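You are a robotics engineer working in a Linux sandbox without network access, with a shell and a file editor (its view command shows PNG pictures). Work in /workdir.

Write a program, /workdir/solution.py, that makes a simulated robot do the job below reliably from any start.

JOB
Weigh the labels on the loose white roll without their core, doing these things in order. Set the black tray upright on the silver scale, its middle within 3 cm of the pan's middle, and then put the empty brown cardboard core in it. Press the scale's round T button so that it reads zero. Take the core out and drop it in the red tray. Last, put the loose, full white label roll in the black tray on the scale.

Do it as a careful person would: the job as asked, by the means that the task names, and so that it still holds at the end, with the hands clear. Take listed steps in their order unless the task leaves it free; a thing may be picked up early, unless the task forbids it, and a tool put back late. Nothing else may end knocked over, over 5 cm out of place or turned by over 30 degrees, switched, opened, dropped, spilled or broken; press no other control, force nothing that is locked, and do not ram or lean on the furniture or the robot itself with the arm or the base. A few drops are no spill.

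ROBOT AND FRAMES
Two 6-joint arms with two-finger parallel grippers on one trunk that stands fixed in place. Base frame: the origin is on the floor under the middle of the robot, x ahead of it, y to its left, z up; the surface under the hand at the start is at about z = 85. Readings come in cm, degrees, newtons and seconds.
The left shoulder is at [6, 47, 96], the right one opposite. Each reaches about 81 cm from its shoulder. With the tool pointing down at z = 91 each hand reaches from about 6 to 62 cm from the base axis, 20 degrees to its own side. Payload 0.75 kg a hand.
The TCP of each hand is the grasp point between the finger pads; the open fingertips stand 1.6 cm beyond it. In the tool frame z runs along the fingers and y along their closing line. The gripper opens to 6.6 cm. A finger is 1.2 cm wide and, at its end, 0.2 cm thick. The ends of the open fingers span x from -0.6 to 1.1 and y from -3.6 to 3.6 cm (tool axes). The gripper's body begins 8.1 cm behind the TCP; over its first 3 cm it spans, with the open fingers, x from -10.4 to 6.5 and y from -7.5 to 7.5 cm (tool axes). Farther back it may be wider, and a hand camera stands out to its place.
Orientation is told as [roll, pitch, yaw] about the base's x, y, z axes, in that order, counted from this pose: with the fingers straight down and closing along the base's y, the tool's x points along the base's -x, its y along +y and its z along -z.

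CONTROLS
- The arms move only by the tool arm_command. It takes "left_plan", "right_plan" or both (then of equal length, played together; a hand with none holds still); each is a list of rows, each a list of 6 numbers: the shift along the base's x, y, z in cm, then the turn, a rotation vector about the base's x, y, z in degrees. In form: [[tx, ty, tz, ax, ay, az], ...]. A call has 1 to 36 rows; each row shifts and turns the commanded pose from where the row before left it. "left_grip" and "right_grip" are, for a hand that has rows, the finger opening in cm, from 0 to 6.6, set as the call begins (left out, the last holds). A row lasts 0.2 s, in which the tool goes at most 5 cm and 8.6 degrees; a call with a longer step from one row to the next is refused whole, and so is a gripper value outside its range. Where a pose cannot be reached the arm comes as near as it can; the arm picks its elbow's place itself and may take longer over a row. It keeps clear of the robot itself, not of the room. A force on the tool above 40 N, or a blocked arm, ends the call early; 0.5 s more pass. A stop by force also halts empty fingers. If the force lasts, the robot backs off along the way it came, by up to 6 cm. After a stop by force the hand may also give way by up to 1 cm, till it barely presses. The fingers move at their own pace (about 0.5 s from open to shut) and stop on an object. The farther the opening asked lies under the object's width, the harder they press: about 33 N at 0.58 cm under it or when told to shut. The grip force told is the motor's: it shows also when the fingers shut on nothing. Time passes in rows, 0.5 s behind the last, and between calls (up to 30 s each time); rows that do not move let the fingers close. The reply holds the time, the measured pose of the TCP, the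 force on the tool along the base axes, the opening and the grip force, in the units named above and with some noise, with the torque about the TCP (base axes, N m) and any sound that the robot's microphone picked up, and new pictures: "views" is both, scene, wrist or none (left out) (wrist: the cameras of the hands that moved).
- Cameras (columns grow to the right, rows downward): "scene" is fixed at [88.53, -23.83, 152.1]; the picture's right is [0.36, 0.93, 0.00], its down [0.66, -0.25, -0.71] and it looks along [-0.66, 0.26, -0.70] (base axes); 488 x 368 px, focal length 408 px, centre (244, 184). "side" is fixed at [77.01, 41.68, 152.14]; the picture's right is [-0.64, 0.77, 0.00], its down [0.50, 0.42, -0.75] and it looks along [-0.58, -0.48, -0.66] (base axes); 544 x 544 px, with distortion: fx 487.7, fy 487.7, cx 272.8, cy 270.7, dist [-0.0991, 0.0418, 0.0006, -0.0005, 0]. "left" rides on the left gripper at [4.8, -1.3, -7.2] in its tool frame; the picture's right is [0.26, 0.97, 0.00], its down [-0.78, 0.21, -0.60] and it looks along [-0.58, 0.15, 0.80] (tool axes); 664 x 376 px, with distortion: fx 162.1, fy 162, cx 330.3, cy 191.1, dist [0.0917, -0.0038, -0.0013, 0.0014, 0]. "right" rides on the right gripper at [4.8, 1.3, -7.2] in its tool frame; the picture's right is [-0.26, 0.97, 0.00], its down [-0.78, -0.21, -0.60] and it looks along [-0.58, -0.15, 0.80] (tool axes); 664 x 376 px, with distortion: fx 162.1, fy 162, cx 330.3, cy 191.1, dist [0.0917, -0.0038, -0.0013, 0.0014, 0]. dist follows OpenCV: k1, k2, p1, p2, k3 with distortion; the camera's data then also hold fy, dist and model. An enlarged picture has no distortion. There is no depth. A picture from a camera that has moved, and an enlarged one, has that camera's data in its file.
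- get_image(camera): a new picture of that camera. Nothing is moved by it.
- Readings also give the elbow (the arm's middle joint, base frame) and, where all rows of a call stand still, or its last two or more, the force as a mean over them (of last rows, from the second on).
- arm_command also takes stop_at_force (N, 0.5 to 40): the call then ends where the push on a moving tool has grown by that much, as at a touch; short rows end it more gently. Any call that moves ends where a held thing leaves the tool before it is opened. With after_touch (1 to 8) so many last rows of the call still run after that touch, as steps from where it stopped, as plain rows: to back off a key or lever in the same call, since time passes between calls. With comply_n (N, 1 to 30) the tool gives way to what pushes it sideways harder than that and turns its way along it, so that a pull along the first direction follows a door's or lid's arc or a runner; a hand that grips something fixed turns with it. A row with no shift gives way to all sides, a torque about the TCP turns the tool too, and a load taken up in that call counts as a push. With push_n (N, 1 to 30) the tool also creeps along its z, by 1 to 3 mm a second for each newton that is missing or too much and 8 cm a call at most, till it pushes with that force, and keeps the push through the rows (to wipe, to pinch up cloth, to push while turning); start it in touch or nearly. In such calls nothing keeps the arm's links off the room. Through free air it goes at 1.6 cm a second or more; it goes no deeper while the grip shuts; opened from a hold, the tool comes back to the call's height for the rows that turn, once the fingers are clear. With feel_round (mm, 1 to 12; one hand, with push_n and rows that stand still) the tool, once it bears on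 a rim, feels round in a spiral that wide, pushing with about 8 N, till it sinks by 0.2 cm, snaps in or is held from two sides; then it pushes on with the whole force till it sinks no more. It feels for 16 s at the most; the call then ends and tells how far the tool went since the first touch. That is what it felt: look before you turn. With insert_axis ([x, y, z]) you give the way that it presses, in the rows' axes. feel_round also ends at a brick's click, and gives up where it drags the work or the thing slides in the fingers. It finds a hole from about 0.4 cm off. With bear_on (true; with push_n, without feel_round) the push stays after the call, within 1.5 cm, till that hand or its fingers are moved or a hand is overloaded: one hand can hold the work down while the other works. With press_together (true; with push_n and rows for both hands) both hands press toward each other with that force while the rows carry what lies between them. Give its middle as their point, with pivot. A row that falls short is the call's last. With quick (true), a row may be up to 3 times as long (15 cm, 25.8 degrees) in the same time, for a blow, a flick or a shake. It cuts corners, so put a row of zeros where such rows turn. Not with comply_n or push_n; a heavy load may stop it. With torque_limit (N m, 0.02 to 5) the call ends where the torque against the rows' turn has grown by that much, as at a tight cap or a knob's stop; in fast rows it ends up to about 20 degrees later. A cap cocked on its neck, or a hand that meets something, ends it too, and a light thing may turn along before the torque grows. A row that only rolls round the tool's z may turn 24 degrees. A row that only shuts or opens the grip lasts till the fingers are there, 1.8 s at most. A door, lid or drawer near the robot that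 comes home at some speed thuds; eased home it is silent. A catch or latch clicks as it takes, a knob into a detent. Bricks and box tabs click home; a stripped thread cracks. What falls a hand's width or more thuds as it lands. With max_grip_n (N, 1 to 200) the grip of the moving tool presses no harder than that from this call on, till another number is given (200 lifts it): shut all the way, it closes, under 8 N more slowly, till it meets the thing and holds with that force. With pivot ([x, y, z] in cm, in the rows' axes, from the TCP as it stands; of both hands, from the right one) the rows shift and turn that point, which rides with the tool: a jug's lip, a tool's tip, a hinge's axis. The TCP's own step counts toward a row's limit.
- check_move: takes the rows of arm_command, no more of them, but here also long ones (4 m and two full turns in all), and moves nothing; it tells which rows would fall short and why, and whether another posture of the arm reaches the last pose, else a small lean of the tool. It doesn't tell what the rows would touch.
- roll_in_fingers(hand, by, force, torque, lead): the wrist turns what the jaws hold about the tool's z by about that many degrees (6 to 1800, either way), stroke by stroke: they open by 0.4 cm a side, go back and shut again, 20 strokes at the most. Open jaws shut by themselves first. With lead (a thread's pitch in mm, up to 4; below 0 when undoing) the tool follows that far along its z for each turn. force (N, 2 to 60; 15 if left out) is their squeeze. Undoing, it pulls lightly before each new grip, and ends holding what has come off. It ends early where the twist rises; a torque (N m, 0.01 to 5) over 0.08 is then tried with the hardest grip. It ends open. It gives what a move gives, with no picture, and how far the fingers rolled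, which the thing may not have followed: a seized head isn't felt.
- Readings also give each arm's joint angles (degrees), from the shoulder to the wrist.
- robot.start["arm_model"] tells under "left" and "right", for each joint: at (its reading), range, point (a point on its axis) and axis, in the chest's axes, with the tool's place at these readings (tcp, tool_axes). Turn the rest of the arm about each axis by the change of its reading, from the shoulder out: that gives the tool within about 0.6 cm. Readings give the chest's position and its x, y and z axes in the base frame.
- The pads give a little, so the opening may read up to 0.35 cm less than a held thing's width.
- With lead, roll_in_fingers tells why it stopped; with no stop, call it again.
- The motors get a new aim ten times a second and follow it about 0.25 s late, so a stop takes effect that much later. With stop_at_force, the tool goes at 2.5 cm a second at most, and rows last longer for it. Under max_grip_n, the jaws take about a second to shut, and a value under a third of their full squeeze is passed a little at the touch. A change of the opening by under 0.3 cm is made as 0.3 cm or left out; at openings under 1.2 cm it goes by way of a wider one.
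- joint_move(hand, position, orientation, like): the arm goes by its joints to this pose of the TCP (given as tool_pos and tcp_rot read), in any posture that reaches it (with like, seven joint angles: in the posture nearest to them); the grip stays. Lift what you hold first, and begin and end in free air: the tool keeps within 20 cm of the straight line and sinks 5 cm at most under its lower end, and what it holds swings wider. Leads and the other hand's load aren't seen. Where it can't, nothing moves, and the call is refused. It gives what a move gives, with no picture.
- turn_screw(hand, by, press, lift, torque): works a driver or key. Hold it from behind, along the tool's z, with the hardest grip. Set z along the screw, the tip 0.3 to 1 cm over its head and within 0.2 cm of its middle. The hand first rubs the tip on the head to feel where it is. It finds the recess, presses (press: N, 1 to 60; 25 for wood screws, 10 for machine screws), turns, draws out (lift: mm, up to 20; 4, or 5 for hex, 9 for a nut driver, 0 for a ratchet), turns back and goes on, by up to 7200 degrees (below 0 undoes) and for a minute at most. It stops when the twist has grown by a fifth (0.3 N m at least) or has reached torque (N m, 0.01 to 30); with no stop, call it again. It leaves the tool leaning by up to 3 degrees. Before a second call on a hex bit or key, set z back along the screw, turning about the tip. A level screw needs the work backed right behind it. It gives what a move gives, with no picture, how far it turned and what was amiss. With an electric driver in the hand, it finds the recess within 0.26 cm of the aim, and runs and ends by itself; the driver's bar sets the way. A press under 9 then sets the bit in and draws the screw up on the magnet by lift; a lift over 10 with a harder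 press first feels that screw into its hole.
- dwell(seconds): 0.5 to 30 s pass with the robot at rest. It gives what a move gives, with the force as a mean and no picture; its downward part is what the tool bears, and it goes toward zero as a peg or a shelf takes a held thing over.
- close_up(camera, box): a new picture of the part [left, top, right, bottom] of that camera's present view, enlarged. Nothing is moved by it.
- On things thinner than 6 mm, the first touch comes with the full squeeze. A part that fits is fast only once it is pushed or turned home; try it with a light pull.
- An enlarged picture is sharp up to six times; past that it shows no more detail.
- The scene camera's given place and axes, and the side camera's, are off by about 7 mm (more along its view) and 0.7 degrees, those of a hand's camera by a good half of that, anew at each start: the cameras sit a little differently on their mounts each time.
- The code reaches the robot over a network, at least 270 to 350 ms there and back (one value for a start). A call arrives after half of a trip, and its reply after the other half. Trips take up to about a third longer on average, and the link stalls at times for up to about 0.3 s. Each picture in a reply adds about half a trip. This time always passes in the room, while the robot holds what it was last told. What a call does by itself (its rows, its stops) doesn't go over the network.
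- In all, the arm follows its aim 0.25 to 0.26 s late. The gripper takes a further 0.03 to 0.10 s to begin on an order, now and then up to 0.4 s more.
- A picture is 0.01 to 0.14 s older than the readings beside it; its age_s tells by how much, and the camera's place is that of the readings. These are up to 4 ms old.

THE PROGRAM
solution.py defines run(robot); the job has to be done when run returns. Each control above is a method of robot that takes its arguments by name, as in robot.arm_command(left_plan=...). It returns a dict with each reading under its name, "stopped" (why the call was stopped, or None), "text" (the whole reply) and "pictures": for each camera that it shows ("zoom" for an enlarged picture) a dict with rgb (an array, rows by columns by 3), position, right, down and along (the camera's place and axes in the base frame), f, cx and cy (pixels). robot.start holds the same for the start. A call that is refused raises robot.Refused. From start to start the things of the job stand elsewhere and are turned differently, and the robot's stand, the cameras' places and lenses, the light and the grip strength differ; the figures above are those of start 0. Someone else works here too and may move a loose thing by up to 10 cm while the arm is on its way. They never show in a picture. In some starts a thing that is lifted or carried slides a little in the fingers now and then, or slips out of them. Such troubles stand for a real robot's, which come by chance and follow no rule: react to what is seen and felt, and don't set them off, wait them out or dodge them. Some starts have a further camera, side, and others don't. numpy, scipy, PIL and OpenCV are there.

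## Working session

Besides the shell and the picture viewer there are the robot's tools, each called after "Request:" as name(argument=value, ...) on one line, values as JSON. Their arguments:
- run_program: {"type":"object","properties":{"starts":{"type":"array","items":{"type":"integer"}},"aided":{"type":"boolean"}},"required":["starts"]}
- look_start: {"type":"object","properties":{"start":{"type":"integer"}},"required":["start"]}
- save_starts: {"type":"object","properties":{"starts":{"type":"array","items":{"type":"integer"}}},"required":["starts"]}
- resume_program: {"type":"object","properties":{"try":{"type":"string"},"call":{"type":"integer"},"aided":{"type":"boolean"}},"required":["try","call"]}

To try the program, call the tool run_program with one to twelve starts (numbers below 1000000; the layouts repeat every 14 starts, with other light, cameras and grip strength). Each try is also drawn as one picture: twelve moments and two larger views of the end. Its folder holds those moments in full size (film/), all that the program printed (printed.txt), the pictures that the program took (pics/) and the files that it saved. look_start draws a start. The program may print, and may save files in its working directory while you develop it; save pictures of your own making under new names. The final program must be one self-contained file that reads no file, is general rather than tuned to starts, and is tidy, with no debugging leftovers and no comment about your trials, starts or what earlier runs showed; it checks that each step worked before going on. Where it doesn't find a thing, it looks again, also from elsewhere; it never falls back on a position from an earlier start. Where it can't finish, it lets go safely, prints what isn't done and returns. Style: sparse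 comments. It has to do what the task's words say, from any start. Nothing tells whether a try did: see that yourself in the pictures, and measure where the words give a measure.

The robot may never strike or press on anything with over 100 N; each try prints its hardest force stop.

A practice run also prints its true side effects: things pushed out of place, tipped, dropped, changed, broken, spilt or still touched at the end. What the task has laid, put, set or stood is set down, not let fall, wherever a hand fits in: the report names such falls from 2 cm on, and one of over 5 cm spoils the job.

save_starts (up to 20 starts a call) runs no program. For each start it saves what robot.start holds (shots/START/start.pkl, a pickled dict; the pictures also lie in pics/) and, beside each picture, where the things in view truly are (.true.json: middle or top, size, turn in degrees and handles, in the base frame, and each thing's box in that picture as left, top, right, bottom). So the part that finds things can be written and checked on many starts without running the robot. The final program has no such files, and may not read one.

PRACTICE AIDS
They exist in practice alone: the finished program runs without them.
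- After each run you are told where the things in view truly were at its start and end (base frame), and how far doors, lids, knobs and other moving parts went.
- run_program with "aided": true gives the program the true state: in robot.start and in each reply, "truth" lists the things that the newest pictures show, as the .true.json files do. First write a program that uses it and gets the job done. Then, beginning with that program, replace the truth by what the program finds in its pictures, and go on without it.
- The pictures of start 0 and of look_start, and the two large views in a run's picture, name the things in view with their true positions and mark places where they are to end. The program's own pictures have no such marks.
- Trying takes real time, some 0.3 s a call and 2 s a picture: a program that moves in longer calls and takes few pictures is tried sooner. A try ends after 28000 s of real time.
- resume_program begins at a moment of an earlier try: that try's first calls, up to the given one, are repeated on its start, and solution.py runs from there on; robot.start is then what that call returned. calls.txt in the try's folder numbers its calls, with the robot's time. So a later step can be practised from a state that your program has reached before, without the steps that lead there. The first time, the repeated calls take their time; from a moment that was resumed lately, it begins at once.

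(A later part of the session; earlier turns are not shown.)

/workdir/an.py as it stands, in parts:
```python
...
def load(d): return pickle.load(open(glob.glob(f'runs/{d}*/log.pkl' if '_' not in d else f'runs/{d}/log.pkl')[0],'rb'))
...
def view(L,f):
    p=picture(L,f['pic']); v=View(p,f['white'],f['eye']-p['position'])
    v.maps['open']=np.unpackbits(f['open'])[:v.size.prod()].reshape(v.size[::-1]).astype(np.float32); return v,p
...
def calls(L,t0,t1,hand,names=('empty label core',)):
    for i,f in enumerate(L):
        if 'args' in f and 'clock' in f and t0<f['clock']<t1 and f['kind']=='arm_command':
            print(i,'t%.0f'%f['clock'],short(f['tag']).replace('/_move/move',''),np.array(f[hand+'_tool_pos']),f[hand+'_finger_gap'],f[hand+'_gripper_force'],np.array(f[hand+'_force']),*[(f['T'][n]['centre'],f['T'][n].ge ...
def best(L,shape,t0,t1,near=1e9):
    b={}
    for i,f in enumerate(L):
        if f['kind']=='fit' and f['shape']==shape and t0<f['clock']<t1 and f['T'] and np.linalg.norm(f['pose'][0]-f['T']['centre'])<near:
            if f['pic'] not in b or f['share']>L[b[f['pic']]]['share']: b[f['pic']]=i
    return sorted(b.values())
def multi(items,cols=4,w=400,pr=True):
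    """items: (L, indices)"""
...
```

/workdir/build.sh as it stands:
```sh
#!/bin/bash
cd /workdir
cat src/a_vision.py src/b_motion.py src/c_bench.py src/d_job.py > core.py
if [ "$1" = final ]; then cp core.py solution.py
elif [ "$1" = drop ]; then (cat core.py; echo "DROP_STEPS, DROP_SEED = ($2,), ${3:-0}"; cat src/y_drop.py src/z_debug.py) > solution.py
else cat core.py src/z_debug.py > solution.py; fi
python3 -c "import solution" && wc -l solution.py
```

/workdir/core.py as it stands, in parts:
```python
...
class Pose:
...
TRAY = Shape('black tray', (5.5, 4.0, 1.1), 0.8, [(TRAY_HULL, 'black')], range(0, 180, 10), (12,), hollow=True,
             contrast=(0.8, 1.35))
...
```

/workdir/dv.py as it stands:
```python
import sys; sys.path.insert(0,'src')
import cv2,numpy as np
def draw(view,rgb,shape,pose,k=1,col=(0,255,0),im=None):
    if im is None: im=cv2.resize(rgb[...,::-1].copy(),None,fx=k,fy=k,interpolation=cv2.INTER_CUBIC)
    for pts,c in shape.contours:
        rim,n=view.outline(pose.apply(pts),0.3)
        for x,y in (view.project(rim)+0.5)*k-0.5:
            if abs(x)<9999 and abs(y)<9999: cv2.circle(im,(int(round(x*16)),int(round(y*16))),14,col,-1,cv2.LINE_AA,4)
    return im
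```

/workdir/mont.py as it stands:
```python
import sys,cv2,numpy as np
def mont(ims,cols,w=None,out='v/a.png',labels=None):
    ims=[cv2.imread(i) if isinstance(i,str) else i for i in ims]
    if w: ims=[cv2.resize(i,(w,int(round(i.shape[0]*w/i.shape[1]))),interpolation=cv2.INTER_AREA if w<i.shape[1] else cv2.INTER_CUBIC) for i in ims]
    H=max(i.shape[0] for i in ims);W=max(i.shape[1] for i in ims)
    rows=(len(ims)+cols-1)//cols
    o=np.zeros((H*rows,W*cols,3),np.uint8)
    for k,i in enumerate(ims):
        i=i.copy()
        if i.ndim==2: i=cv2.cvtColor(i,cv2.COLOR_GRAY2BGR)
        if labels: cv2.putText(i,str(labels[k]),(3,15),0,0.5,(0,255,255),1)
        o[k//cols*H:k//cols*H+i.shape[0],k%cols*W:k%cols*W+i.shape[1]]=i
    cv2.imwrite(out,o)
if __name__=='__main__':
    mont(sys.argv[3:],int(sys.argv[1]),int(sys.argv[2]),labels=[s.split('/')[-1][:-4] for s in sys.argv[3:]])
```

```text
truly, at the start (base frame, cm): weighing tray middle [36.6, 25.6, 86.1], turned -135.0 degrees; parts scale pan top [49.8, 0.0, 86.8], turned -90.0 degrees; empty label core middle [42.8, -18.1, 86.3], turned -62.0 degrees; parts scale tare button middle [39.4, -5.5, 86.9], slid to -0.0 (shut 0.0, open 0.2); reject tray middle [29.0, -14.0, 86.1], turned -90.0 degrees; spare label roll middle [31.9, 3.2, 86.3], turned -54.0 degrees; 1000 microfarad 16 volt radial capacitor middle [29.0, -11.4, 86.0], turned 0.0 degrees; 1000 microfarad 16 volt radial capacitor middle [29.0, -14.0, 86.0], turned 8.0 degrees; 1000 microfarad 16 volt radial capacitor middle [29.0, -16.6, 86.0], turned 16.0 degrees; printer switch middle [53.3, 16.7, 91.3], slid to 0.0 (shut 0.0, open 1.4); print key middle [53.1, 23.5, 90.7], slid to -0.0 (shut 0.0, open 0.2); parts scale middle [48.0, 0.0,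 85.9], turned -90.0 degrees; label printer middle [56.1, 20.0, 87.7], turned -90.0 degrees; tester cover middle [51.4, -17.8, 92.0], turned to -0.0 degrees (shut 0.0, open 100.0); printer lid middle [60.3, 20.0, 90.8], turned to -0.0 degrees (shut 0.0, open 100.0); tester start key middle [50.8, -26.5, 90.2], slid to -0.0 (shut 0.0, open 0.2)
truly, at the end (base frame, cm): weighing tray middle [49.9, 0.0, 87.9], turned -120.0 degrees; parts scale pan top [49.8, 0.0, 86.8], turned -90.0 degrees; empty label core middle [31.3, -17.8, 86.7], turned -50.0 degrees; parts scale tare button middle [39.4, -5.5, 86.9], slid to -0.0 (shut 0.0, open 0.2); reject tray middle [29.0, -14.0, 86.1], turned -90.0 degrees; spare label roll middle [50.2, 0.1, 88.5], turned -48.0 degrees; 1000 microfarad 16 volt radial capacitor middle [29.0, -16.6, 86.0], turned 16.0 degrees; 1000 microfarad 16 volt radial capacitor middle [29.0, -14.0, 86.0], turned 8.0 degrees; 1000 microfarad 16 volt radial capacitor middle [29.0, -11.4, 86.0], turned 0.0 degrees; tester switch middle [50.5, -31.3, 90.8], slid to 0.0 (shut 0.0, open 1.4); tester start key middle [50.8, -26.5, 90.2], slid to -0.0 (shut 0.0, open 0.2); tester cover middle [51.4, -17.8, 92.0], turned to -0.0 degrees (shut 0.0, open 100.0); print key middle [53.1, 23.5, 90.7], slid to -0.0 (shut 0.0, open 0.2); tester dial middle [56.8, -27.5, 90.9], turned to 0.0 degrees (shut 0.0, open 120.0); printer switch middle [53.3, 16.7, 91.3], slid to 0.0 (shut 0.0, open 1.4); capacitor tester middle [56.0, -24.0, 90.0], turned -90.0 degrees
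truly, parts that move: parts scale tare button slides from 0 (shut) to 2 (open) mm: -0 at the start, -0 to 2 on the way, -0 at the end; printer switch slides from 0 (shut) to 14 (open) mm: 0 at the start, 0 to 0 on the way, 0 at the end; print key slides from 0 (shut) to 2 (open) mm: -0 at the start, -0 to -0 on the way, -0 at the end; tester cover turns from 0 (shut) to 100 (open) degrees: -0 at the start, -0 to -0 on the way, -0 at the end; printer lid turns from 0 (shut) to 100 (open) degrees: -0 at the start, -0 to -0 on the way, -0 at the end; tester start key slides from 0 (shut) to 2 (open) mm: -0 at the start, -0 to -0 on the way, -0 at the end; tester switch slides from 0 (shut) to 14 (open) mm: 0 at the start, 0 to 0 on the way, 0 at the end; tester dial turns from 0 (shut) to 120 (open) degrees: 0 at the start, 0 to 0 on the way, 0 at the end
Next: set the black tray on the scale
Trouble: the black tray is not where it was expected
Next: set the black tray on the scale
Next: put the core in the black tray
Next: zero the scale
Next: drop the core in the red tray
Next: put the label roll in the black tray
Done: the scale shows the weight of the labels without their core.

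start 5007: the program ran to its end; ended at 238 s after 160 calls; force stops 0; side effects: none; picture: runs/020_start5007/film.png
truly, at the start (base frame, cm): weighing tray middle [38.0, 18.0, 86.1], turned -90.0 degrees; parts scale pan top [49.8, 0.0, 86.8], turned -90.0 degrees; empty label core middle [33.8, -23.8, 86.3], turned -58.0 degrees; parts scale tare button middle [39.4, -5.5, 86.9], slid to -0.0 (shut 0.0, open 0.2); reject tray middle [29.0, -14.0, 86.1], turned -90.0 degrees; spare label roll middle [29.9, 21.5, 86.3], turned -100.0 degrees; 1000 microfarad 16 volt radial capacitor middle [29.0, -16.6, 86.0], turned 16.0 degrees; 1000 microfarad 16 volt radial capacitor middle [29.0, -14.0, 86.0], turned 8.0 degrees; 1000 microfarad 16 volt radial capacitor middle [29.0, -11.4, 86.0], turned 0.0 degrees; tester cover middle [51.4, -17.8, 92.0], turned to -0.0 degrees (shut 0.0, open 100.0); tester start key middle [50.8, -26.5, 90.2], slid to -0.0 (shut 0.0, open 0.2); tester switch middle [50.5, -31.3, 90.8], slid to 0.0 (shut 0.0, open 1.4); parts scale middle [48.0, 0.0, 85.9], turned -90.0 degrees; tester dial middle [56.8, -27.5, 90.9], turned to 0.0 degrees (shut 0.0, open 120.0); capacitor tester middle [56.0, -24.0, 90.0], turned -90.0 degrees; printer switch middle [53.3, 16.7, 91.3], slid to 0.0 (shut 0.0, open 1.4)
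truly, at the end (base frame, cm): weighing tray middle [49.3, 0.2, 87.9], turned -121.0 degrees; parts scale pan top [49.8, 0.0, 86.8], turned -90.0 degrees; empty label core middle [31.2, -17.8, 86.7], turned -47.0 degrees; parts scale tare button middle [39.4, -5.5, 86.9], slid to -0.0 (shut 0.0, open 0.2); reject tray middle [29.0, -14.0, 86.1], turned -90.0 degrees; spare label roll middle [49.4, 0.0, 88.5], turned -113.0 degrees; 1000 microfarad 16 volt radial capacitor middle [29.0, -16.6, 86.0], turned 16.0 degrees; 1000 microfarad 16 volt radial capacitor middle [29.0, -14.0, 86.0], turned 8.0 degrees; 1000 microfarad 16 volt radial capacitor middle [29.0, -11.4, 86.0], turned 0.0 degrees; tester switch middle [50.5, -31.3, 90.8], slid to 0.0 (shut 0.0, open 1.4); tester start key middle [50.8, -26.5, 90.2], slid to -0.0 (shut 0.0, open 0.2); tester cover middle [51.4, -17.8, 92.0], turned to -0.0 degrees (shut 0.0, open 100.0); print key middle [53.1, 23.5, 90.7], slid to -0.0 (shut 0.0, open 0.2); tester dial middle [56.8, -27.5, 90.9], turned to 0.0 degrees (shut 0.0, open 120.0); printer switch middle [53.3, 16.7, 91.3], slid to 0.0 (shut 0.0, open 1.4); capacitor tester middle [56.0, -24.0, 90.0], turned -90.0 degrees
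truly, parts that move: parts scale tare button slides from 0 (shut) to 2 (open) mm: -0 at the start, -0 to 2 on the way, -0 at the end; tester cover turns from 0 (shut) to 100 (open) degrees: -0 at the start, -0 to -0 on the way, -0 at the end; tester start key slides from 0 (shut) to 2 (open) mm: -0 at the start, -0 to -0 on the way, -0 at the end; tester switch slides from 0 (shut) to 14 (open) mm: 0 at the start, 0 to 0 on the way, 0 at the end; tester dial turns from 0 (shut) to 120 (open) degrees: 0 at the start, 0 to 0 on the way, 0 at the end; printer switch slides from 0 (shut) to 14 (open) mm: 0 at the start, 0 to 0 on the way, 0 at the end; print key slides from 0 (shut) to 2 (open) mm: -0 at the start, -0 to -0 on the way, -0 at the end; printer lid turns from 0 (shut) to 100 (open) degrees: -0 at the start, -0 to -0 on the way, -0 at the end
Next: set the black tray on the scale
Next: put the core in the black tray
Next: zero the scale
Next: drop the core in the red tray
Next: put the label roll in the black tray
Trouble: the label roll is not where it was expected
Next: put the label roll in the black tray
Done: the scale shows the weight of the labels without their core.

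start 6008: the program ran to its end; ended at 236 s after 171 calls; force stops 0; side effects: none; picture: runs/020_start6008/film.png
truly, at the start (base frame, cm): weighing tray middle [36.6, 25.6, 86.1], turned -135.0 degrees; parts scale pan top [49.8, 0.0, 86.8], turned -90.0 degrees; empty label core middle [42.8, -18.1, 86.3], turned -62.0 degrees; parts scale tare button middle [39.4, -5.5, 86.9], slid to -0.0 (shut 0.0, open 0.2); reject tray middle [29.0, -14.0, 86.1], turned -90.0 degrees; spare label roll middle [31.9, 3.2, 86.3], turned -54.0 degrees; 1000 microfarad 16 volt radial capacitor middle [29.0, -11.4, 86.0], turned 0.0 degrees; 1000 microfarad 16 volt radial capacitor middle [29.0, -14.0, 86.0], turned 8.0 degrees; 1000 microfarad 16 volt radial capacitor middle [29.0, -16.6, 86.0], turned 16.0 degrees; parts scale middle [48.0, 0.0, 85.9], turned -90.0 degrees; printer switch middle [53.3, 16.7, 91.3], slid to 0.0 (shut 0.0, open 1.4); tester cover middle [51.4, -17.8, 92.0], turned to -0.0 degrees (shut 0.0, open 100.0); print key middle [53.1, 23.5, 90.7], slid to -0.0 (shut 0.0, open 0.2); tester start key middle [50.8, -26.5, 90.2], slid to -0.0 (shut 0.0, open 0.2); tester switch middle [50.5, -31.3, 90.8], slid to 0.0 (shut 0.0, open 1.4); label printer middle [56.1, 20.0, 87.7], turned -90.0 degrees
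truly, at the end (base frame, cm): weighing tray middle [50.0, 0.0, 87.9], turned -141.0 degrees; parts scale pan top [49.8, 0.0, 86.8], turned -90.0 degrees; empty label core middle [26.9, -10.3, 87.2], turned -69.0 degrees; parts scale tare button middle [39.4, -5.5, 86.9], slid to -0.0 (shut 0.0, open 0.2); reject tray middle [29.0, -14.0, 86.1], turned -90.0 degrees; spare label roll middle [50.4, 0.0, 88.5], turned -58.0 degrees; 1000 microfarad 16 volt radial capacitor middle [29.0, -16.6, 86.0], turned 16.0 degrees; 1000 microfarad 16 volt radial capacitor middle [29.0, -14.0, 86.0], turned 8.0 degrees; 1000 microfarad 16 volt radial capacitor middle [28.9, -11.3, 86.0], turned 0.0 degrees; tester switch middle [50.5, -31.3, 90.8], slid to 0.0 (shut 0.0, open 1.4); tester start key middle [50.8, -26.5, 90.2], slid to -0.0 (shut 0.0, open 0.2); print key middle [53.1, 23.5, 90.7], slid to -0.0 (shut 0.0, open 0.2); tester cover middle [51.4, -17.8, 92.0], turned to -0.0 degrees (shut 0.0, open 100.0); tester dial middle [56.8, -27.5, 90.9], turned to 0.0 degrees (shut 0.0, open 120.0); printer switch middle [53.3, 16.7, 91.3], slid to 0.0 (shut 0.0, open 1.4); capacitor tester middle [56.0, -24.0, 90.0], turned -90.0 degrees
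truly, parts that move: parts scale tare button slides from 0 (shut) to 2 (open) mm: -0 at the start, -0 to 2 on the way, -0 at the end; printer switch slides from 0 (shut) to 14 (open) mm: 0 at the start, 0 to 0 on the way, 0 at the end; tester cover turns from 0 (shut) to 100 (open) degrees: -0 at the start, -0 to -0 on the way, -0 at the end; print key slides from 0 (shut) to 2 (open) mm: -0 at the start, -0 to -0 on the way, -0 at the end; tester start key slides from 0 (shut) to 2 (open) mm: -0 at the start, -0 to -0 on the way, -0 at the end; tester switch slides from 0 (shut) to 14 (open) mm: 0 at the start, 0 to 0 on the way, 0 at the end; tester dial turns from 0 (shut) to 120 (open) degrees: 0 at the start, 0 to 0 on the way, 0 at the end; printer lid turns from 0 (shut) to 100 (open) degrees: -0 at the start, -0 to -0 on the way, -0 at the end
Next: set the black tray on the scale
Next: put the core in the black tray
Next: zero the scale
Next: drop the core in the red tray
Next: put the label roll in the black tray
Done: the scale shows the weight of the labels without their core.

start 7009: the program ran to its end; ended at 221 s after 147 calls; force stops 0; side effects: none; picture: runs/020_start7009/film.png
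truly, at the start (base frame, cm): weighing tray middle [38.0, 18.0, 86.1], turned -90.0 degrees; parts scale pan top [49.8, 0.0, 86.8], turned -90.0 degrees; empty label core middle [33.8, -23.8, 86.3], turned -58.0 degrees; parts scale tare button middle [39.4, -5.5, 86.9], slid to -0.0 (shut 0.0, open 0.2); reject tray middle [29.0, -14.0, 86.1], turned -90.0 degrees; spare label roll middle [29.9, 21.5, 86.3], turned -100.0 degrees; 1000 microfarad 16 volt radial capacitor middle [29.0, -14.0, 86.0], turned 8.0 degrees; 1000 microfarad 16 volt radial capacitor middle [29.0, -11.4, 86.0], turned 0.0 degrees; 1000 microfarad 16 volt radial capacitor middle [29.0, -16.6, 86.0], turned 16.0 degrees; tester cover middle [51.4, -17.8, 92.0], turned to -0.0 degrees (shut 0.0, open 100.0); printer switch middle [53.3, 16.7, 91.3], slid to 0.0 (shut 0.0, open 1.4); print key middle [53.1, 23.5, 90.7], slid to -0.0 (shut 0.0, open 0.2); tester start key middle [50.8, -26.5, 90.2], slid to -0.0 (shut 0.0, open 0.2); parts scale middle [48.0, 0.0, 85.9], turned -90.0 degrees; tester switch middle [50.5, -31.3, 90.8], slid to 0.0 (shut 0.0, open 1.4); label printer middle [56.1, 20.0, 87.7], turned -90.0 degrees
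truly, at the end (base frame, cm): weighing tray middle [50.2, -0.3, 87.9], turned -116.0 degrees; parts scale pan top [49.8, 0.0, 86.8], turned -90.0 degrees; empty label core middle [26.8, -10.6, 87.2], turned -70.0 degrees; parts scale tare button middle [39.4, -5.5, 86.9], slid to -0.0 (shut 0.0, open 0.2); reject tray middle [29.0, -14.0, 86.1], turned -90.0 degrees; spare label roll middle [50.5, 0.0, 88.5], turned -100.0 degrees; 1000 microfarad 16 volt radial capacitor middle [29.0, -16.6, 86.0], turned 16.0 degrees; 1000 microfarad 16 volt radial capacitor middle [29.0, -14.0, 86.0], turned 8.0 degrees; 1000 microfarad 16 volt radial capacitor middle [29.0, -11.4, 86.0], turned 0.0 degrees; tester switch middle [50.5, -31.3, 90.8], slid to 0.0 (shut 0.0, open 1.4); tester start key middle [50.8, -26.5, 90.2], slid to -0.0 (shut 0.0, open 0.2); print key middle [53.1, 23.5, 90.7], slid to -0.0 (shut 0.0, open 0.2); tester cover middle [51.4, -17.8, 92.0], turned to -0.0 degrees (shut 0.0, open 100.0); printer switch middle [53.3, 16.7, 91.3], slid to 0.0 (shut 0.0, open 1.4); tester dial middle [56.8, -27.5, 90.9], turned to 0.0 degrees (shut 0.0, open 120.0); capacitor tester middle [56.0, -24.0, 90.0], turned -90.0 degrees
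truly, parts that move: parts scale tare button slides from 0 (shut) to 2 (open) mm: -0 at the start, -0 to 2 on the way, -0 at the end; tester cover turns from 0 (shut) to 100 (open) degrees: -0 at the start, -0 to -0 on the way, -0 at the end; printer switch slides from 0 (shut) to 14 (open) mm: 0 at the start, 0 to 0 on the way, 0 at the end; print key slides from 0 (shut) to 2 (open) mm: -0 at the start, -0 to -0 on the way, -0 at the end; tester start key slides from 0 (shut) to 2 (open) mm: -0 at the start, -0 to -0 on the way, -0 at the end; tester switch slides from 0 (shut) to 14 (open) mm: 0 at the start, 0 to 0 on the way, 0 at the end; printer lid turns from 0 (shut) to 100 (open) degrees: -0 at the start, -0 to -0 on the way, -0 at the end; tester dial turns from 0 (shut) to 120 (open) degrees: 0 at the start, 0 to 0 on the way, 0 at the end
Next: set the black tray on the scale
Next: put the core in the black tray
Next: zero the scale
Next: drop the core in the red tray
Next: put the label roll in the black tray
Done: the scale shows the weight of the labels without their core.

start 8010: the program ran to its end; ended at 241 s after 163 calls; force stops 0; side effects: none; picture: runs/020_start8010/film.png
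truly, at the start (base frame, cm): weighing tray middle [36.6, 25.6, 86.1], turned -135.0 degrees; parts scale pan top [49.8, 0.0, 86.8], turned -90.0 degrees; empty label core middle [42.8, -18.1, 86.3], turned -62.0 degrees; parts scale tare button middle [39.4, -5.5, 86.9], slid to -0.0 (shut 0.0, open 0.2); reject tray middle [29.0, -14.0, 86.1], turned -90.0 degrees; spare label roll middle [31.9, 3.2, 86.3], turned -54.0 degrees; 1000 microfarad 16 volt radial capacitor middle [29.0, -11.4, 86.0], turned 0.0 degrees; 1000 microfarad 16 volt radial capacitor middle [29.0, -14.0, 86.0], turned 8.0 degrees; 1000 microfarad 16 volt radial capacitor middle [29.0, -16.6, 86.0], turned 16.0 degrees; parts scale middle [48.0, 0.0, 85.9], turned -90.0 degrees; printer switch middle [53.3, 16.7, 91.3], slid to 0.0 (shut 0.0, open 1.4); tester cover middle [51.4, -17.8, 92.0], turned to -0.0 degrees (shut 0.0, open 100.0); print key middle [53.1, 23.5, 90.7], slid to -0.0 (shut 0.0, open 0.2); tester start key middle [50.8, -26.5, 90.2], slid to -0.0 (shut 0.0, open 0.2); label printer middle [56.1, 20.0, 87.7], turned -90.0 degrees; tester switch middle [50.5, -31.3, 90.8], slid to 0.0 (shut 0.0, open 1.4)
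truly, at the end (base frame, cm): weighing tray middle [49.3, 0.1, 87.9], turned -150.0 degrees; parts scale pan top [49.8, 0.0, 86.8], turned -90.0 degrees; empty label core middle [26.9, -10.6, 87.2], turned -79.0 degrees; parts scale tare button middle [39.4, -5.5, 86.9], slid to -0.0 (shut 0.0, open 0.2); reject tray middle [29.0, -13.9, 86.1], turned -90.0 degrees; spare label roll middle [49.8, 0.1, 88.5], turned -58.0 degrees; 1000 microfarad 16 volt radial capacitor middle [29.0, -16.5, 86.1], turned 16.0 degrees; 1000 microfarad 16 volt radial capacitor middle [29.0, -13.9, 86.1], turned 8.0 degrees; 1000 microfarad 16 volt radial capacitor middle [28.8, -11.2, 86.0], turned 1.0 degrees; tester switch middle [50.5, -31.3, 90.8], slid to 0.0 (shut 0.0, open 1.4); tester start key middle [50.8, -26.5, 90.2], slid to -0.0 (shut 0.0, open 0.2); print key middle [53.1, 23.5, 90.7], slid to -0.0 (shut 0.0, open 0.2); tester cover middle [51.4, -17.8, 92.0], turned to -0.0 degrees (shut 0.0, open 100.0); tester dial middle [56.8, -27.5, 90.9], turned to 0.0 degrees (shut 0.0, open 120.0); printer switch middle [53.3, 16.7, 91.3], slid to 0.0 (shut 0.0, open 1.4); capacitor tester middle [56.0, -24.0, 90.0], turned -90.0 degrees
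truly, parts that move: parts scale tare button slides from 0 (shut) to 2 (open) mm: -0 at the start, -0 to 2 on the way, -0 at the end; printer switch slides from 0 (shut) to 14 (open) mm: 0 at the start, 0 to 0 on the way, 0 at the end; tester cover turns from 0 (shut) to 100 (open) degrees: -0 at the start, -0 to -0 on the way, -0 at the end; print key slides from 0 (shut) to 2 (open) mm: -0 at the start, -0 to -0 on the way, -0 at the end; tester start key slides from 0 (shut) to 2 (open) mm: -0 at the start, -0 to -0 on the way, -0 at the end; tester switch slides from 0 (shut) to 14 (open) mm: 0 at the start, 0 to 0 on the way, 0 at the end; tester dial turns from 0 (shut) to 120 (open) degrees: 0 at the start, 0 to 0 on the way, 0 at the end; printer lid turns from 0 (shut) to 100 (open) degrees: -0 at the start, -0 to -0 on the way, -0 at the end
Next: set the black tray on the scale
Next: put the core in the black tray
Next: zero the scale
Next: drop the core in the red tray
Next: put the label roll in the black tray
Done: the scale shows the weight of the labels without their core.

start 9011: the program ran to its end; ended at 228 s after 146 calls; force stops 0; side effects: none; picture: runs/020_start9011/film.png
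truly, at the start (base frame, cm): weighing tray middle [38.0, 18.0, 86.1], turned -90.0 degrees; parts scale pan top [49.8, 0.0, 86.8], turned -90.0 degrees; empty label core middle [33.8, -23.8, 86.3], turned -58.0 degrees; parts scale tare button middle [39.4, -5.5, 86.9], slid to -0.0 (shut 0.0, open 0.2); reject tray middle [29.0, -14.0, 86.1], turned -90.0 degrees; spare label roll middle [29.9, 21.5, 86.3], turned -100.0 degrees; 1000 microfarad 16 volt radial capacitor middle [29.0, -11.4, 86.0], turned 0.0 degrees; 1000 microfarad 16 volt radial capacitor middle [29.0, -14.0, 86.0], turned 8.0 degrees; 1000 microfarad 16 volt radial capacitor middle [29.0, -16.6, 86.0], turned 16.0 degrees; printer switch middle [53.3, 16.7, 91.3], slid to 0.0 (shut 0.0, open 1.4); print key middle [53.1, 23.5, 90.7], slid to -0.0 (shut 0.0, open 0.2); parts scale middle [48.0, 0.0, 85.9], turned -90.0 degrees; label printer middle [56.1, 20.0, 87.7], turned -90.0 degrees; tester cover middle [51.4, -17.8, 92.0], turned to -0.0 degrees (shut 0.0, open 100.0); printer lid middle [60.3, 20.0, 90.8], turned to -0.0 degrees (shut 0.0, open 100.0); label roll middle [60.6, 20.0, 88.5], turned -90.0 degrees
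truly, at the end (base frame, cm): weighing tray middle [49.9, 0.3, 87.9], turned -122.0 degrees; parts scale pan top [49.8, 0.0, 86.8], turned -90.0 degrees; empty label core middle [26.7, -10.4, 86.7], turned -51.0 degrees; parts scale tare button middle [39.4, -5.5, 86.9], slid to -0.0 (shut 0.0, open 0.2); reject tray middle [29.0, -14.0, 86.1], turned -90.0 degrees; spare label roll middle [50.2, 0.6, 88.5], turned -100.0 degrees; 1000 microfarad 16 volt radial capacitor middle [29.0, -16.6, 86.0], turned 16.0 degrees; 1000 microfarad 16 volt radial capacitor middle [29.0, -14.0, 86.0], turned 8.0 degrees; 1000 microfarad 16 volt radial capacitor middle [29.0, -11.4, 86.0], turned 0.0 degrees; tester switch middle [50.5, -31.3, 90.8], slid to 0.0 (shut 0.0, open 1.4); tester start key middle [50.8, -26.5, 90.2], slid to -0.0 (shut 0.0, open 0.2); print key middle [53.1, 23.5, 90.7], slid to -0.0 (shut 0.0, open 0.2); tester cover middle [51.4, -17.8, 92.0], turned to -0.0 degrees (shut 0.0, open 100.0); printer switch middle [53.3, 16.7, 91.3], slid to 0.0 (shut 0.0, open 1.4); tester dial middle [56.8, -27.5, 90.9], turned to 0.0 degrees (shut 0.0, open 120.0); capacitor tester middle [56.0, -24.0, 90.0], turned -90.0 degrees
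truly, parts that move: parts scale tare button slides from 0 (shut) to 2 (open) mm: -0 at the start, -0 to 2 on the way, -0 at the end; printer switch slides from 0 (shut) to 14 (open) mm: 0 at the start, 0 to 0 on the way, 0 at the end; print key slides from 0 (shut) to 2 (open) mm: -0 at the start, -0 to -0 on the way, -0 at the end; tester cover turns from 0 (shut) to 100 (open) degrees: -0 at the start, -0 to -0 on the way, -0 at the end; printer lid turns from 0 (shut) to 100 (open) degrees: -0 at the start, -0 to -0 on the way, -0 at the end; tester switch slides from 0 (shut) to 14 (open) mm: 0 at the start, 0 to 0 on the way, 0 at the end; tester start key slides from 0 (shut) to 2 (open) mm: -0 at the start, -0 to -0 on the way, -0 at the end; tester dial turns from 0 (shut) to 120 (open) degrees: 0 at the start, 0 to 0 on the way, 0 at the end
Next: set the black tray on the scale
Next: put the core in the black tray
Next: zero the scale
Next: drop the core in the red tray
Next: put the label roll in the black tray
Done: the scale shows the weight of the labels without their core.
```

```bash
cd /workdir && cp solution.py final_v1.py && ls runs/020_start111/film runs/020_start111/pics | head -40 | tr '\n' ' '; sed -n '12,34p' runs/020_start111/calls.txt | tr '\n' ';'
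```

```text
runs/020_start111/film: 00_0s.png 01_15s.png 02_38s.png 03_62s.png 04_79s.png 05_100s.png 06_120s.png 07_147s.png 08_180s.png 09_218s.png 10_247s.png 11_283s.png  runs/020_start111/pics: 000_left.json 000_left.png 000_right.json 000_right.png 000_scene.json 000_scene.png 000_side.json 000_side.png 003_right.json 003_right.png 005_left.json 005_left.png 006_scene.json 006_scene.png 007_zoom.json 007_zoom.png 008_side.json 008_side.png 009_zoom.json 009_zoom.png 010_scene.json 010_scene.png 011_zoom.json 011_zoom.png 012_zoom.json 12 12.7 s close_up;13 13.3 s get_image;14 14.8 s close_up;15 15.3 s get_image;16 15.9 s get_image;17 17.3 s close_up;18 18.1 s close_up;19 18.8 s close_up;20 20.8 s arm_command;21 23.4 s arm_command;22 24.4 s arm_command;23 27.6 s arm_command;24 28.6 s arm_command;25 30.5 s arm_command;26 31.6 s arm_command;27 32.1 s get_image;28 33.4 s arm_command;29 34.5 s arm_command;30 36.4 s arm_command;31 38.0 s arm_command;32 39.6 s arm_command;33 42.1 s arm_command;34 42.5 s get_image;
```

View /workdir/runs/020_start111/film.png

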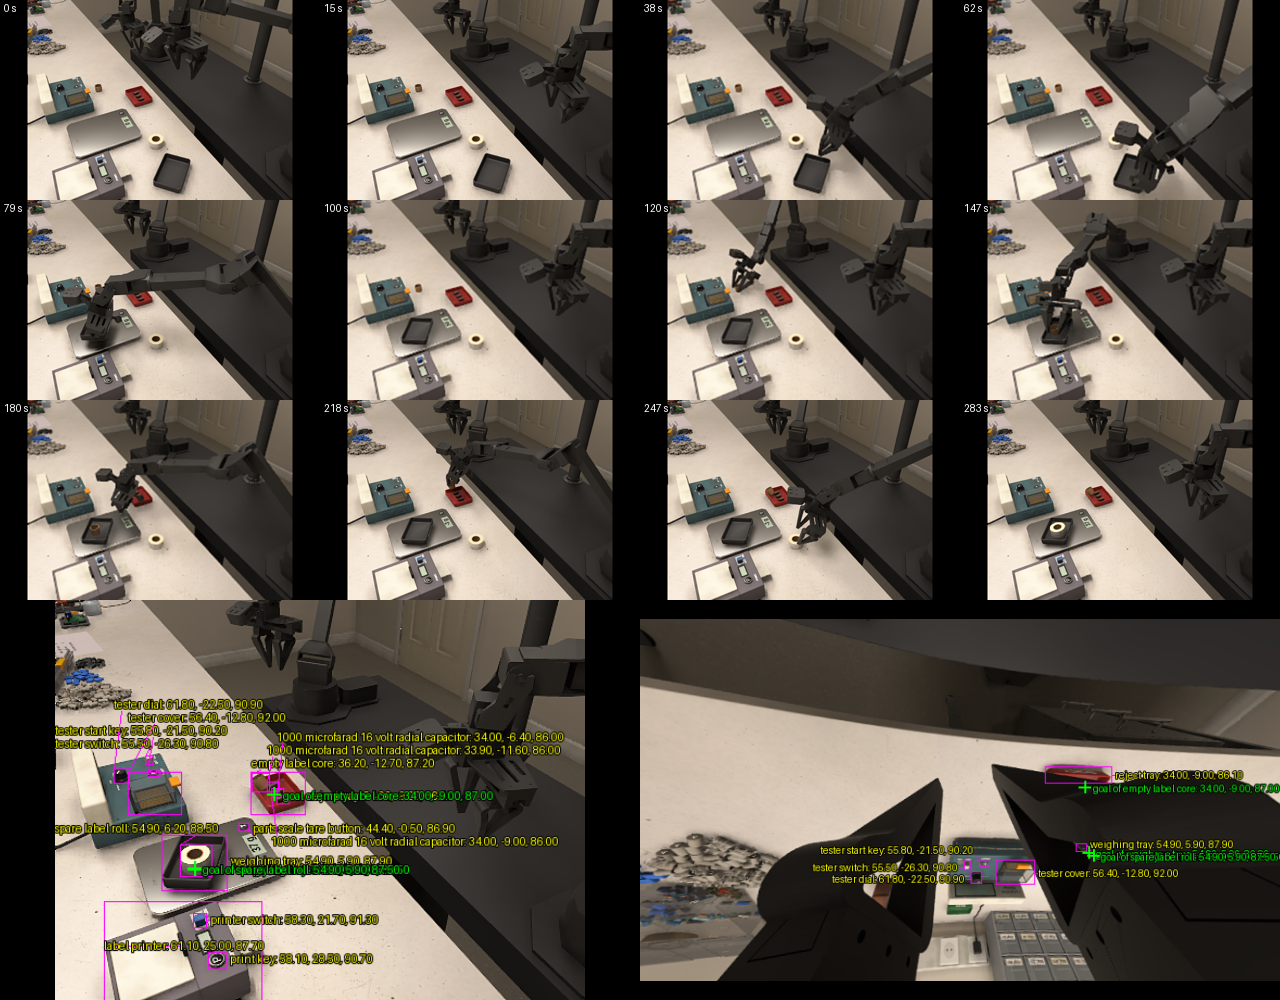

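```bash
cd /workdir && ./build.sh && python3 - <<'E'
import cv2,numpy as np,json
ims=[cv2.imread(f'runs/020_start111/pics/0{n}_left.png')[0:330,130:560] for n in (22,24,26,29)]
cv2.imwrite('v/a.png',np.vstack([np.hstack(ims[:2]),np.hstack(ims[2:])]))
for n in (22,24,26,29): print(json.load(open(f'runs/020_start111/pics/0{n}_left.json'))['position'])
E
```

```text
1058 solution.py[ WARN:0@0.072] global loadsave.cpp:275 findDecoder imread_('runs/020_start111/pics/022_left.png'): can't open/read file: check file path/integrity
Traceback (most recent call last):
  File "<stdin>", line 2, in <module>
TypeError: 'NoneType' object is not subscriptable
```

View /workdir/v/a.png

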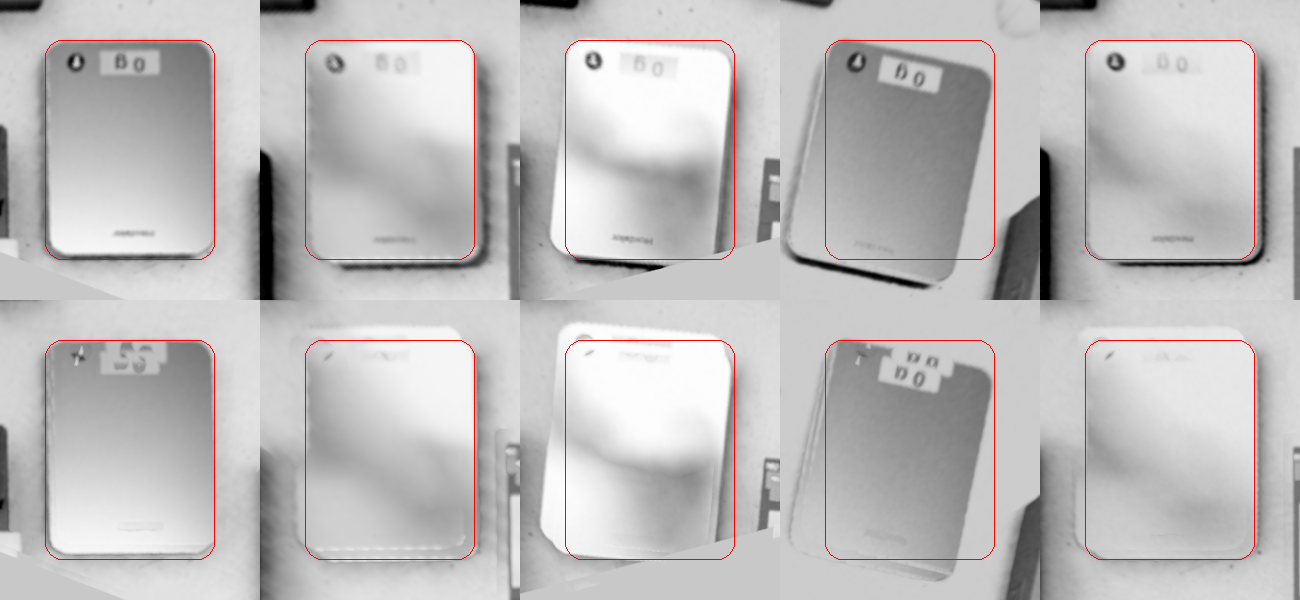

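Request:
run_program(starts=[111], aided=true)

```text
start 111: the program ran to its end; ended at 296 s after 214 calls; force stops 1, the hardest at 40 N; side effects: none; picture: runs/021_start111/film.png
truly, at the start (base frame, cm): weighing tray middle [40.7, 30.8, 86.1], turned -137.0 degrees; parts scale pan top [54.8, 5.0, 86.8], turned -90.0 degrees; empty label core middle [47.0, -22.5, 86.3], turned 136.0 degrees; parts scale tare button middle [44.4, -0.5, 86.9], slid to -0.0 (shut 0.0, open 0.2); reject tray middle [34.0, -9.0, 86.1], turned -90.0 degrees; spare label roll middle [39.5, 18.0, 86.3], turned -173.0 degrees; 1000 microfarad 16 volt radial capacitor middle [34.0, -11.6, 86.0], turned 16.0 degrees; 1000 microfarad 16 volt radial capacitor middle [34.0, -9.0, 86.0], turned 8.0 degrees; 1000 microfarad 16 volt radial capacitor middle [34.0, -6.4, 86.0], turned 0.0 degrees; tester cover middle [56.4, -12.8, 92.0], turned to -0.0 degrees (shut 0.0, open 100.0); tester start key middle [55.8, -21.5, 90.2], slid to -0.0 (shut 0.0, open 0.2); tester switch middle [55.5, -26.3, 90.8], slid to 0.0 (shut 0.0, open 1.4); parts scale middle [53.0, 5.0, 85.9], turned -90.0 degrees; printer switch middle [58.3, 21.7, 91.3], slid to 0.0 (shut 0.0, open 1.4); tester dial middle [61.8, -22.5, 90.9], turned to 0.0 degrees (shut 0.0, open 120.0); capacitor tester middle [61.0, -19.0, 90.0], turned -90.0 degrees
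truly, at the end (base frame, cm): weighing tray middle [55.0, 5.7, 87.9], turned -120.0 degrees; parts scale pan top [54.8, 5.0, 86.8], turned -90.0 degrees; empty label core middle [35.1, -12.8, 87.2], turned 119.0 degrees; parts scale tare button middle [44.4, -0.5, 86.9], slid to -0.0 (shut 0.0, open 0.2); reject tray middle [34.0, -9.0, 86.1], turned -90.0 degrees; spare label roll middle [55.1, 5.8, 88.5], turned -174.0 degrees; 1000 microfarad 16 volt radial capacitor middle [33.9, -11.5, 86.0], turned 19.0 degrees; 1000 microfarad 16 volt radial capacitor middle [34.0, -9.0, 86.0], turned 8.0 degrees; 1000 microfarad 16 volt radial capacitor middle [34.0, -6.4, 86.0], turned 0.0 degrees; tester switch middle [55.5, -26.3, 90.8], slid to 0.0 (shut 0.0, open 1.4); print key middle [58.1, 28.5, 90.7], slid to -0.0 (shut 0.0, open 0.2); tester start key middle [55.8, -21.5, 90.2], slid to -0.0 (shut 0.0, open 0.2); printer switch middle [58.3, 21.7, 91.3], slid to 0.0 (shut 0.0, open 1.4); tester cover middle [56.4, -12.8, 92.0], turned to -0.0 degrees (shut 0.0, open 100.0); tester dial middle [61.8, -22.5, 90.9], turned to 0.0 degrees (shut 0.0, open 120.0); label printer middle [61.1, 25.0, 87.7], turned -90.0 degrees
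truly, parts that move: parts scale tare button slides from 0 (shut) to 2 (open) mm: -0 at the start, -0 to 2 on the way, -0 at the end; tester cover turns from 0 (shut) to 100 (open) degrees: -0 at the start, -0 to -0 on the way, -0 at the end; tester start key slides from 0 (shut) to 2 (open) mm: -0 at the start, -0 to -0 on the way, -0 at the end; tester switch slides from 0 (shut) to 14 (open) mm: 0 at the start, 0 to 0 on the way, 0 at the end; printer switch slides from 0 (shut) to 14 (open) mm: 0 at the start, 0 to 0 on the way, 0 at the end; tester dial turns from 0 (shut) to 120 (open) degrees: 0 at the start, 0 to 0 on the way, 0 at the end; print key slides from 0 (shut) to 2 (open) mm: -0 at the start, -0 to -0 on the way, -0 at the end; printer lid turns from 0 (shut) to 100 (open) degrees: -0 at the start, -0 to -0 on the way, -0 at the end
Next: set the black tray on the scale
  plan black tray left az -47 lean 28 twist -3 tilt 0 off [0. 0. 0.] t 6.7
Trouble: stopped in row 3 (left hand): the force on the tool passed its limit at 40 N (the readings are from after the stop); the commanded pose is now the measured one
Next: set the black tray on the scale
  plan black tray left az -47 lean 28 twist 17 tilt 0 off [0. 0. 0.] t 42.1
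Next: put the core in the black tray
  plan core right az 15 lean 48 twist 35 tilt 0 off [ 0.78  2.47 -0.23] t 94.6
Next: zero the scale
Next: drop the core in the red tray
  plan core left az -30 lean 35 twist -20 tilt 0 off [ 1.51  1.18 -0.06] t 188.2
Next: put the label roll in the black tray
  plan label roll left az -30 lean 35 twist -0 tilt 0 off [ 1.56  0.96 -0.01] t 240.5
Done: the scale shows the weight of the labels without their core.
cpu 33 clock 293 calls 214
```

```bash
cd /workdir && python3 - <<'E'
from an import *
L=load('021_start111'); calls(L,18,40,'left',('weighing tray',))
ix=best(L,'black tray',20,38)+best(L,'black tray',42,70)
multi([(L,[i for i in ix if L[i]['pic'][1]=='left'][:8])],4,330)
E
```

```text
37 t21 pick/grip [ 23.81  33.38 103.81] 2.99 0.0 [ 2.3 -4.5 -0.1] ([40.7, 30.8, 86.1], 0)
38 t23 pick/H [ 32.29  28.99 100.66] 2.99 0.1 [-0.1 -1.2  6.9] ([40.7, 30.8, 86.1], 0)
40 t24 pick/H/view/picture [ 32.32  28.98 100.64] 2.99 0.0 [-1.1 -1.   6.9] ([40.7, 30.8, 86.1], 0)
61 t28 pick/H/settle [35.97 28.24 93.3 ] 2.99 0.2 [-9.3  6.8 -0.8] ([40.7, 30.8, 86.1], 0)
63 t28 pick/H/view/picture [36.04 28.19 93.28] 2.99 0.1 [-9.1  7.1 -0.5] ([40.7, 30.8, 86.1], 0)
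65 t30 pick/H/settle [36.16 27.38 89.26] 2.99 0.1 [ 2.3 -0.2  7.3] ([40.7, 30.8, 86.1], 0)
67 t32 pick/H/view/picture [36.13 27.34 89.22] 2.99 0.0 [ 2.  -0.4  7. ] ([40.7, 30.8, 86.1], 0)
71 t33 pick/H/settle [35.84 26.82 88.99] 2.99 0.1 [10.8 -6.8 -2.7] ([40.7, 30.8, 86.1], 0)
73 t34 pick/H/view/picture [35.81 26.82 88.98] 2.99 0.2 [11.1 -6.  -2.8] ([40.7, 30.8, 86.1], 0)
75 t36 pick/H/settle [36.44 26.44 87.29] 3.01 0.3 [ 1.5 -2.7  2.9] ([40.7, 30.8, 86.1], 0)
77 t38 withdraw/park [35.49 26.97 90.62] 2.99 0.0 [ 4.5 -0.9 -8.6] ([40.7, 30.8, 86.1], 0)
79 t40 withdraw/park [32.6  28.28 98.28] 2.99 0.1 [  1.7  -0.2 -10.2] ([40.7, 30.8, 86.1], 0)
50 t24 pick/H/spot/match left black tray 0.73 [ 0.98  0.08 -0.28] tilt 12
64 t28 pick/H/spot/match left black tray 0.74 [ 0.83 -0.3  -0.68] tilt 13
68 t32 pick/H/spot/match left black tray 0.79 [ 0.72 -1.   -0.55] tilt 13
74 t34 pick/H/spot/match left black tray 0.74 [ 0.65 -1.16 -0.44] tilt 13
107 t49 pick/H/spot/match left black tray 0.85 [-0.12  0.86 -0.66] tilt 9
129 t53 pick/H/spot/match left black tray 0.88 [-0.59  0.82 -0.59] tilt 6
133 t56 pick/H/spot/match left black tray 0.86 [-0.55  0.51 -0.43] tilt 5
183 t65 pick/H/spot/match left black tray 0.88 [-0.53  0.51 -0.45] tilt 5
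```

View /workdir/v/a.png

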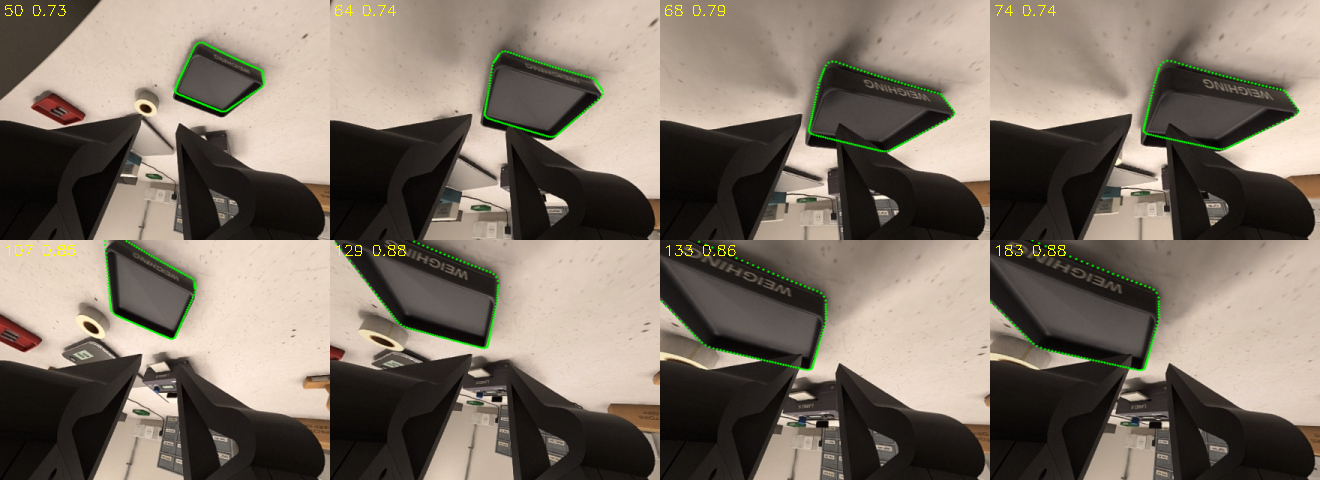

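```bash
cd /workdir && python3 - <<'E'
from an import *
L=load('021_start111')
for i in range(41,62):
    f=L[i]
    if f['kind']=='fit': print(i,'%.2f'%f['share'],'tilt %.0f'%Pose(*f['pose']).tilt,(f['pose'][0]-f['T']['centre']).round(1),'guess',(f['guess'][0]-f['T']['centre']).round(1),end=' ; ' if i%2 else '\n')
v,p=view(L,L[50]); print(v.white)
from dv import draw
c=lambda m:cv2.resize(m[40:200,320:490],None,fx=2.5,fy=2.5,interpolation=cv2.INTER_NEAREST)
g=lambda m:cv2.cvtColor(np.clip(m*45,0,255).astype(np.uint8),cv2.COLOR_GRAY2BGR)
f=L[41] if L[41]['kind']=='fit' else L[42]
im=draw(v,p['rgb'],TRAY,Pose(*f['guess']),1)
cv2.imwrite('v/a.png',np.hstack([c(im),c(g(v.maps['black'])),c(g(v.maps['dark']))]))
print(p['rgb'][150:168:2,385])
E
```

```text
41 0.37 tilt 6 [-1.5 -1.5  0.7] guess [-1.  -1.6  0. ] ; 42 0.34 tilt 19 [-0.4 -1.  -0. ] guess [-1.  -1.6  0. ]
43 0.17 tilt 12 [-1.  -1.6  0.2] guess [-1.  -1.6  0. ] ; 44 0.48 tilt 28 [ 0.5 -0.9 -1.1] guess [-1.  -1.6  0. ]
45 0.45 tilt 19 [-0.8 -1.3 -0.1] guess [-1.  -1.6  0. ] ; 46 0.48 tilt 24 [-0.1 -1.1 -0.4] guess [-1.  -1.6  0. ]
47 0.45 tilt 10 [-0.2 -0.8  0.3] guess [-1.  -1.6  0. ] ; 48 0.43 tilt 14 [-0.8 -1.1 -0.1] guess [-1.  -1.6  0. ]
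49 0.40 tilt 15 [-1.3 -1.5 -0. ] guess [-1.  -1.6  0. ] ; 50 0.73 tilt 12 [ 1.   0.1 -0.3] guess [0.7 0.7 0. ]
51 0.51 tilt 4 [ 1.2 -1.2 -0.5] guess [ 0.2 -2.3  0. ] ; 52 0.29 tilt 8 [-1.  -2.5 -0. ] guess [ 0.2 -2.3  0. ]
53 0.34 tilt 6 [-0.2 -2.  -0.2] guess [ 0.2 -2.3  0. ] ; 54 0.32 tilt 7 [-0.4 -2.2 -0.2] guess [ 0.2 -2.3  0. ]
55 0.56 tilt 22 [ 1.6 -1.2 -1.5] guess [ 0.2 -2.3  0. ] ; 56 0.37 tilt 8 [ 0.1 -1.6  0.1] guess [ 0.2 -2.3  0. ]
57 0.38 tilt 8 [ 0.1 -1.6  0.1] guess [ 0.2 -2.3  0. ] ; 58 0.33 tilt 8 [-0.4 -2.1 -0.1] guess [ 0.2 -2.3  0. ]
59 0.26 tilt 14 [-1.6 -3.1 -0.1] guess [ 0.2 -2.3  0. ] ; 60 0.63 tilt 4 [ 2.7 -0.3 -0.9] guess [ 3.7 -0.1  0. ]
[204.23 185.42 169.83]
[[239 223 210]
 [236 218 201]
 [234 216 199]
 [239 221 204]
 [236 217 202]
 [237 218 203]
 [233 214 199]
 [225 206 191]
 [219 200 185]]
```

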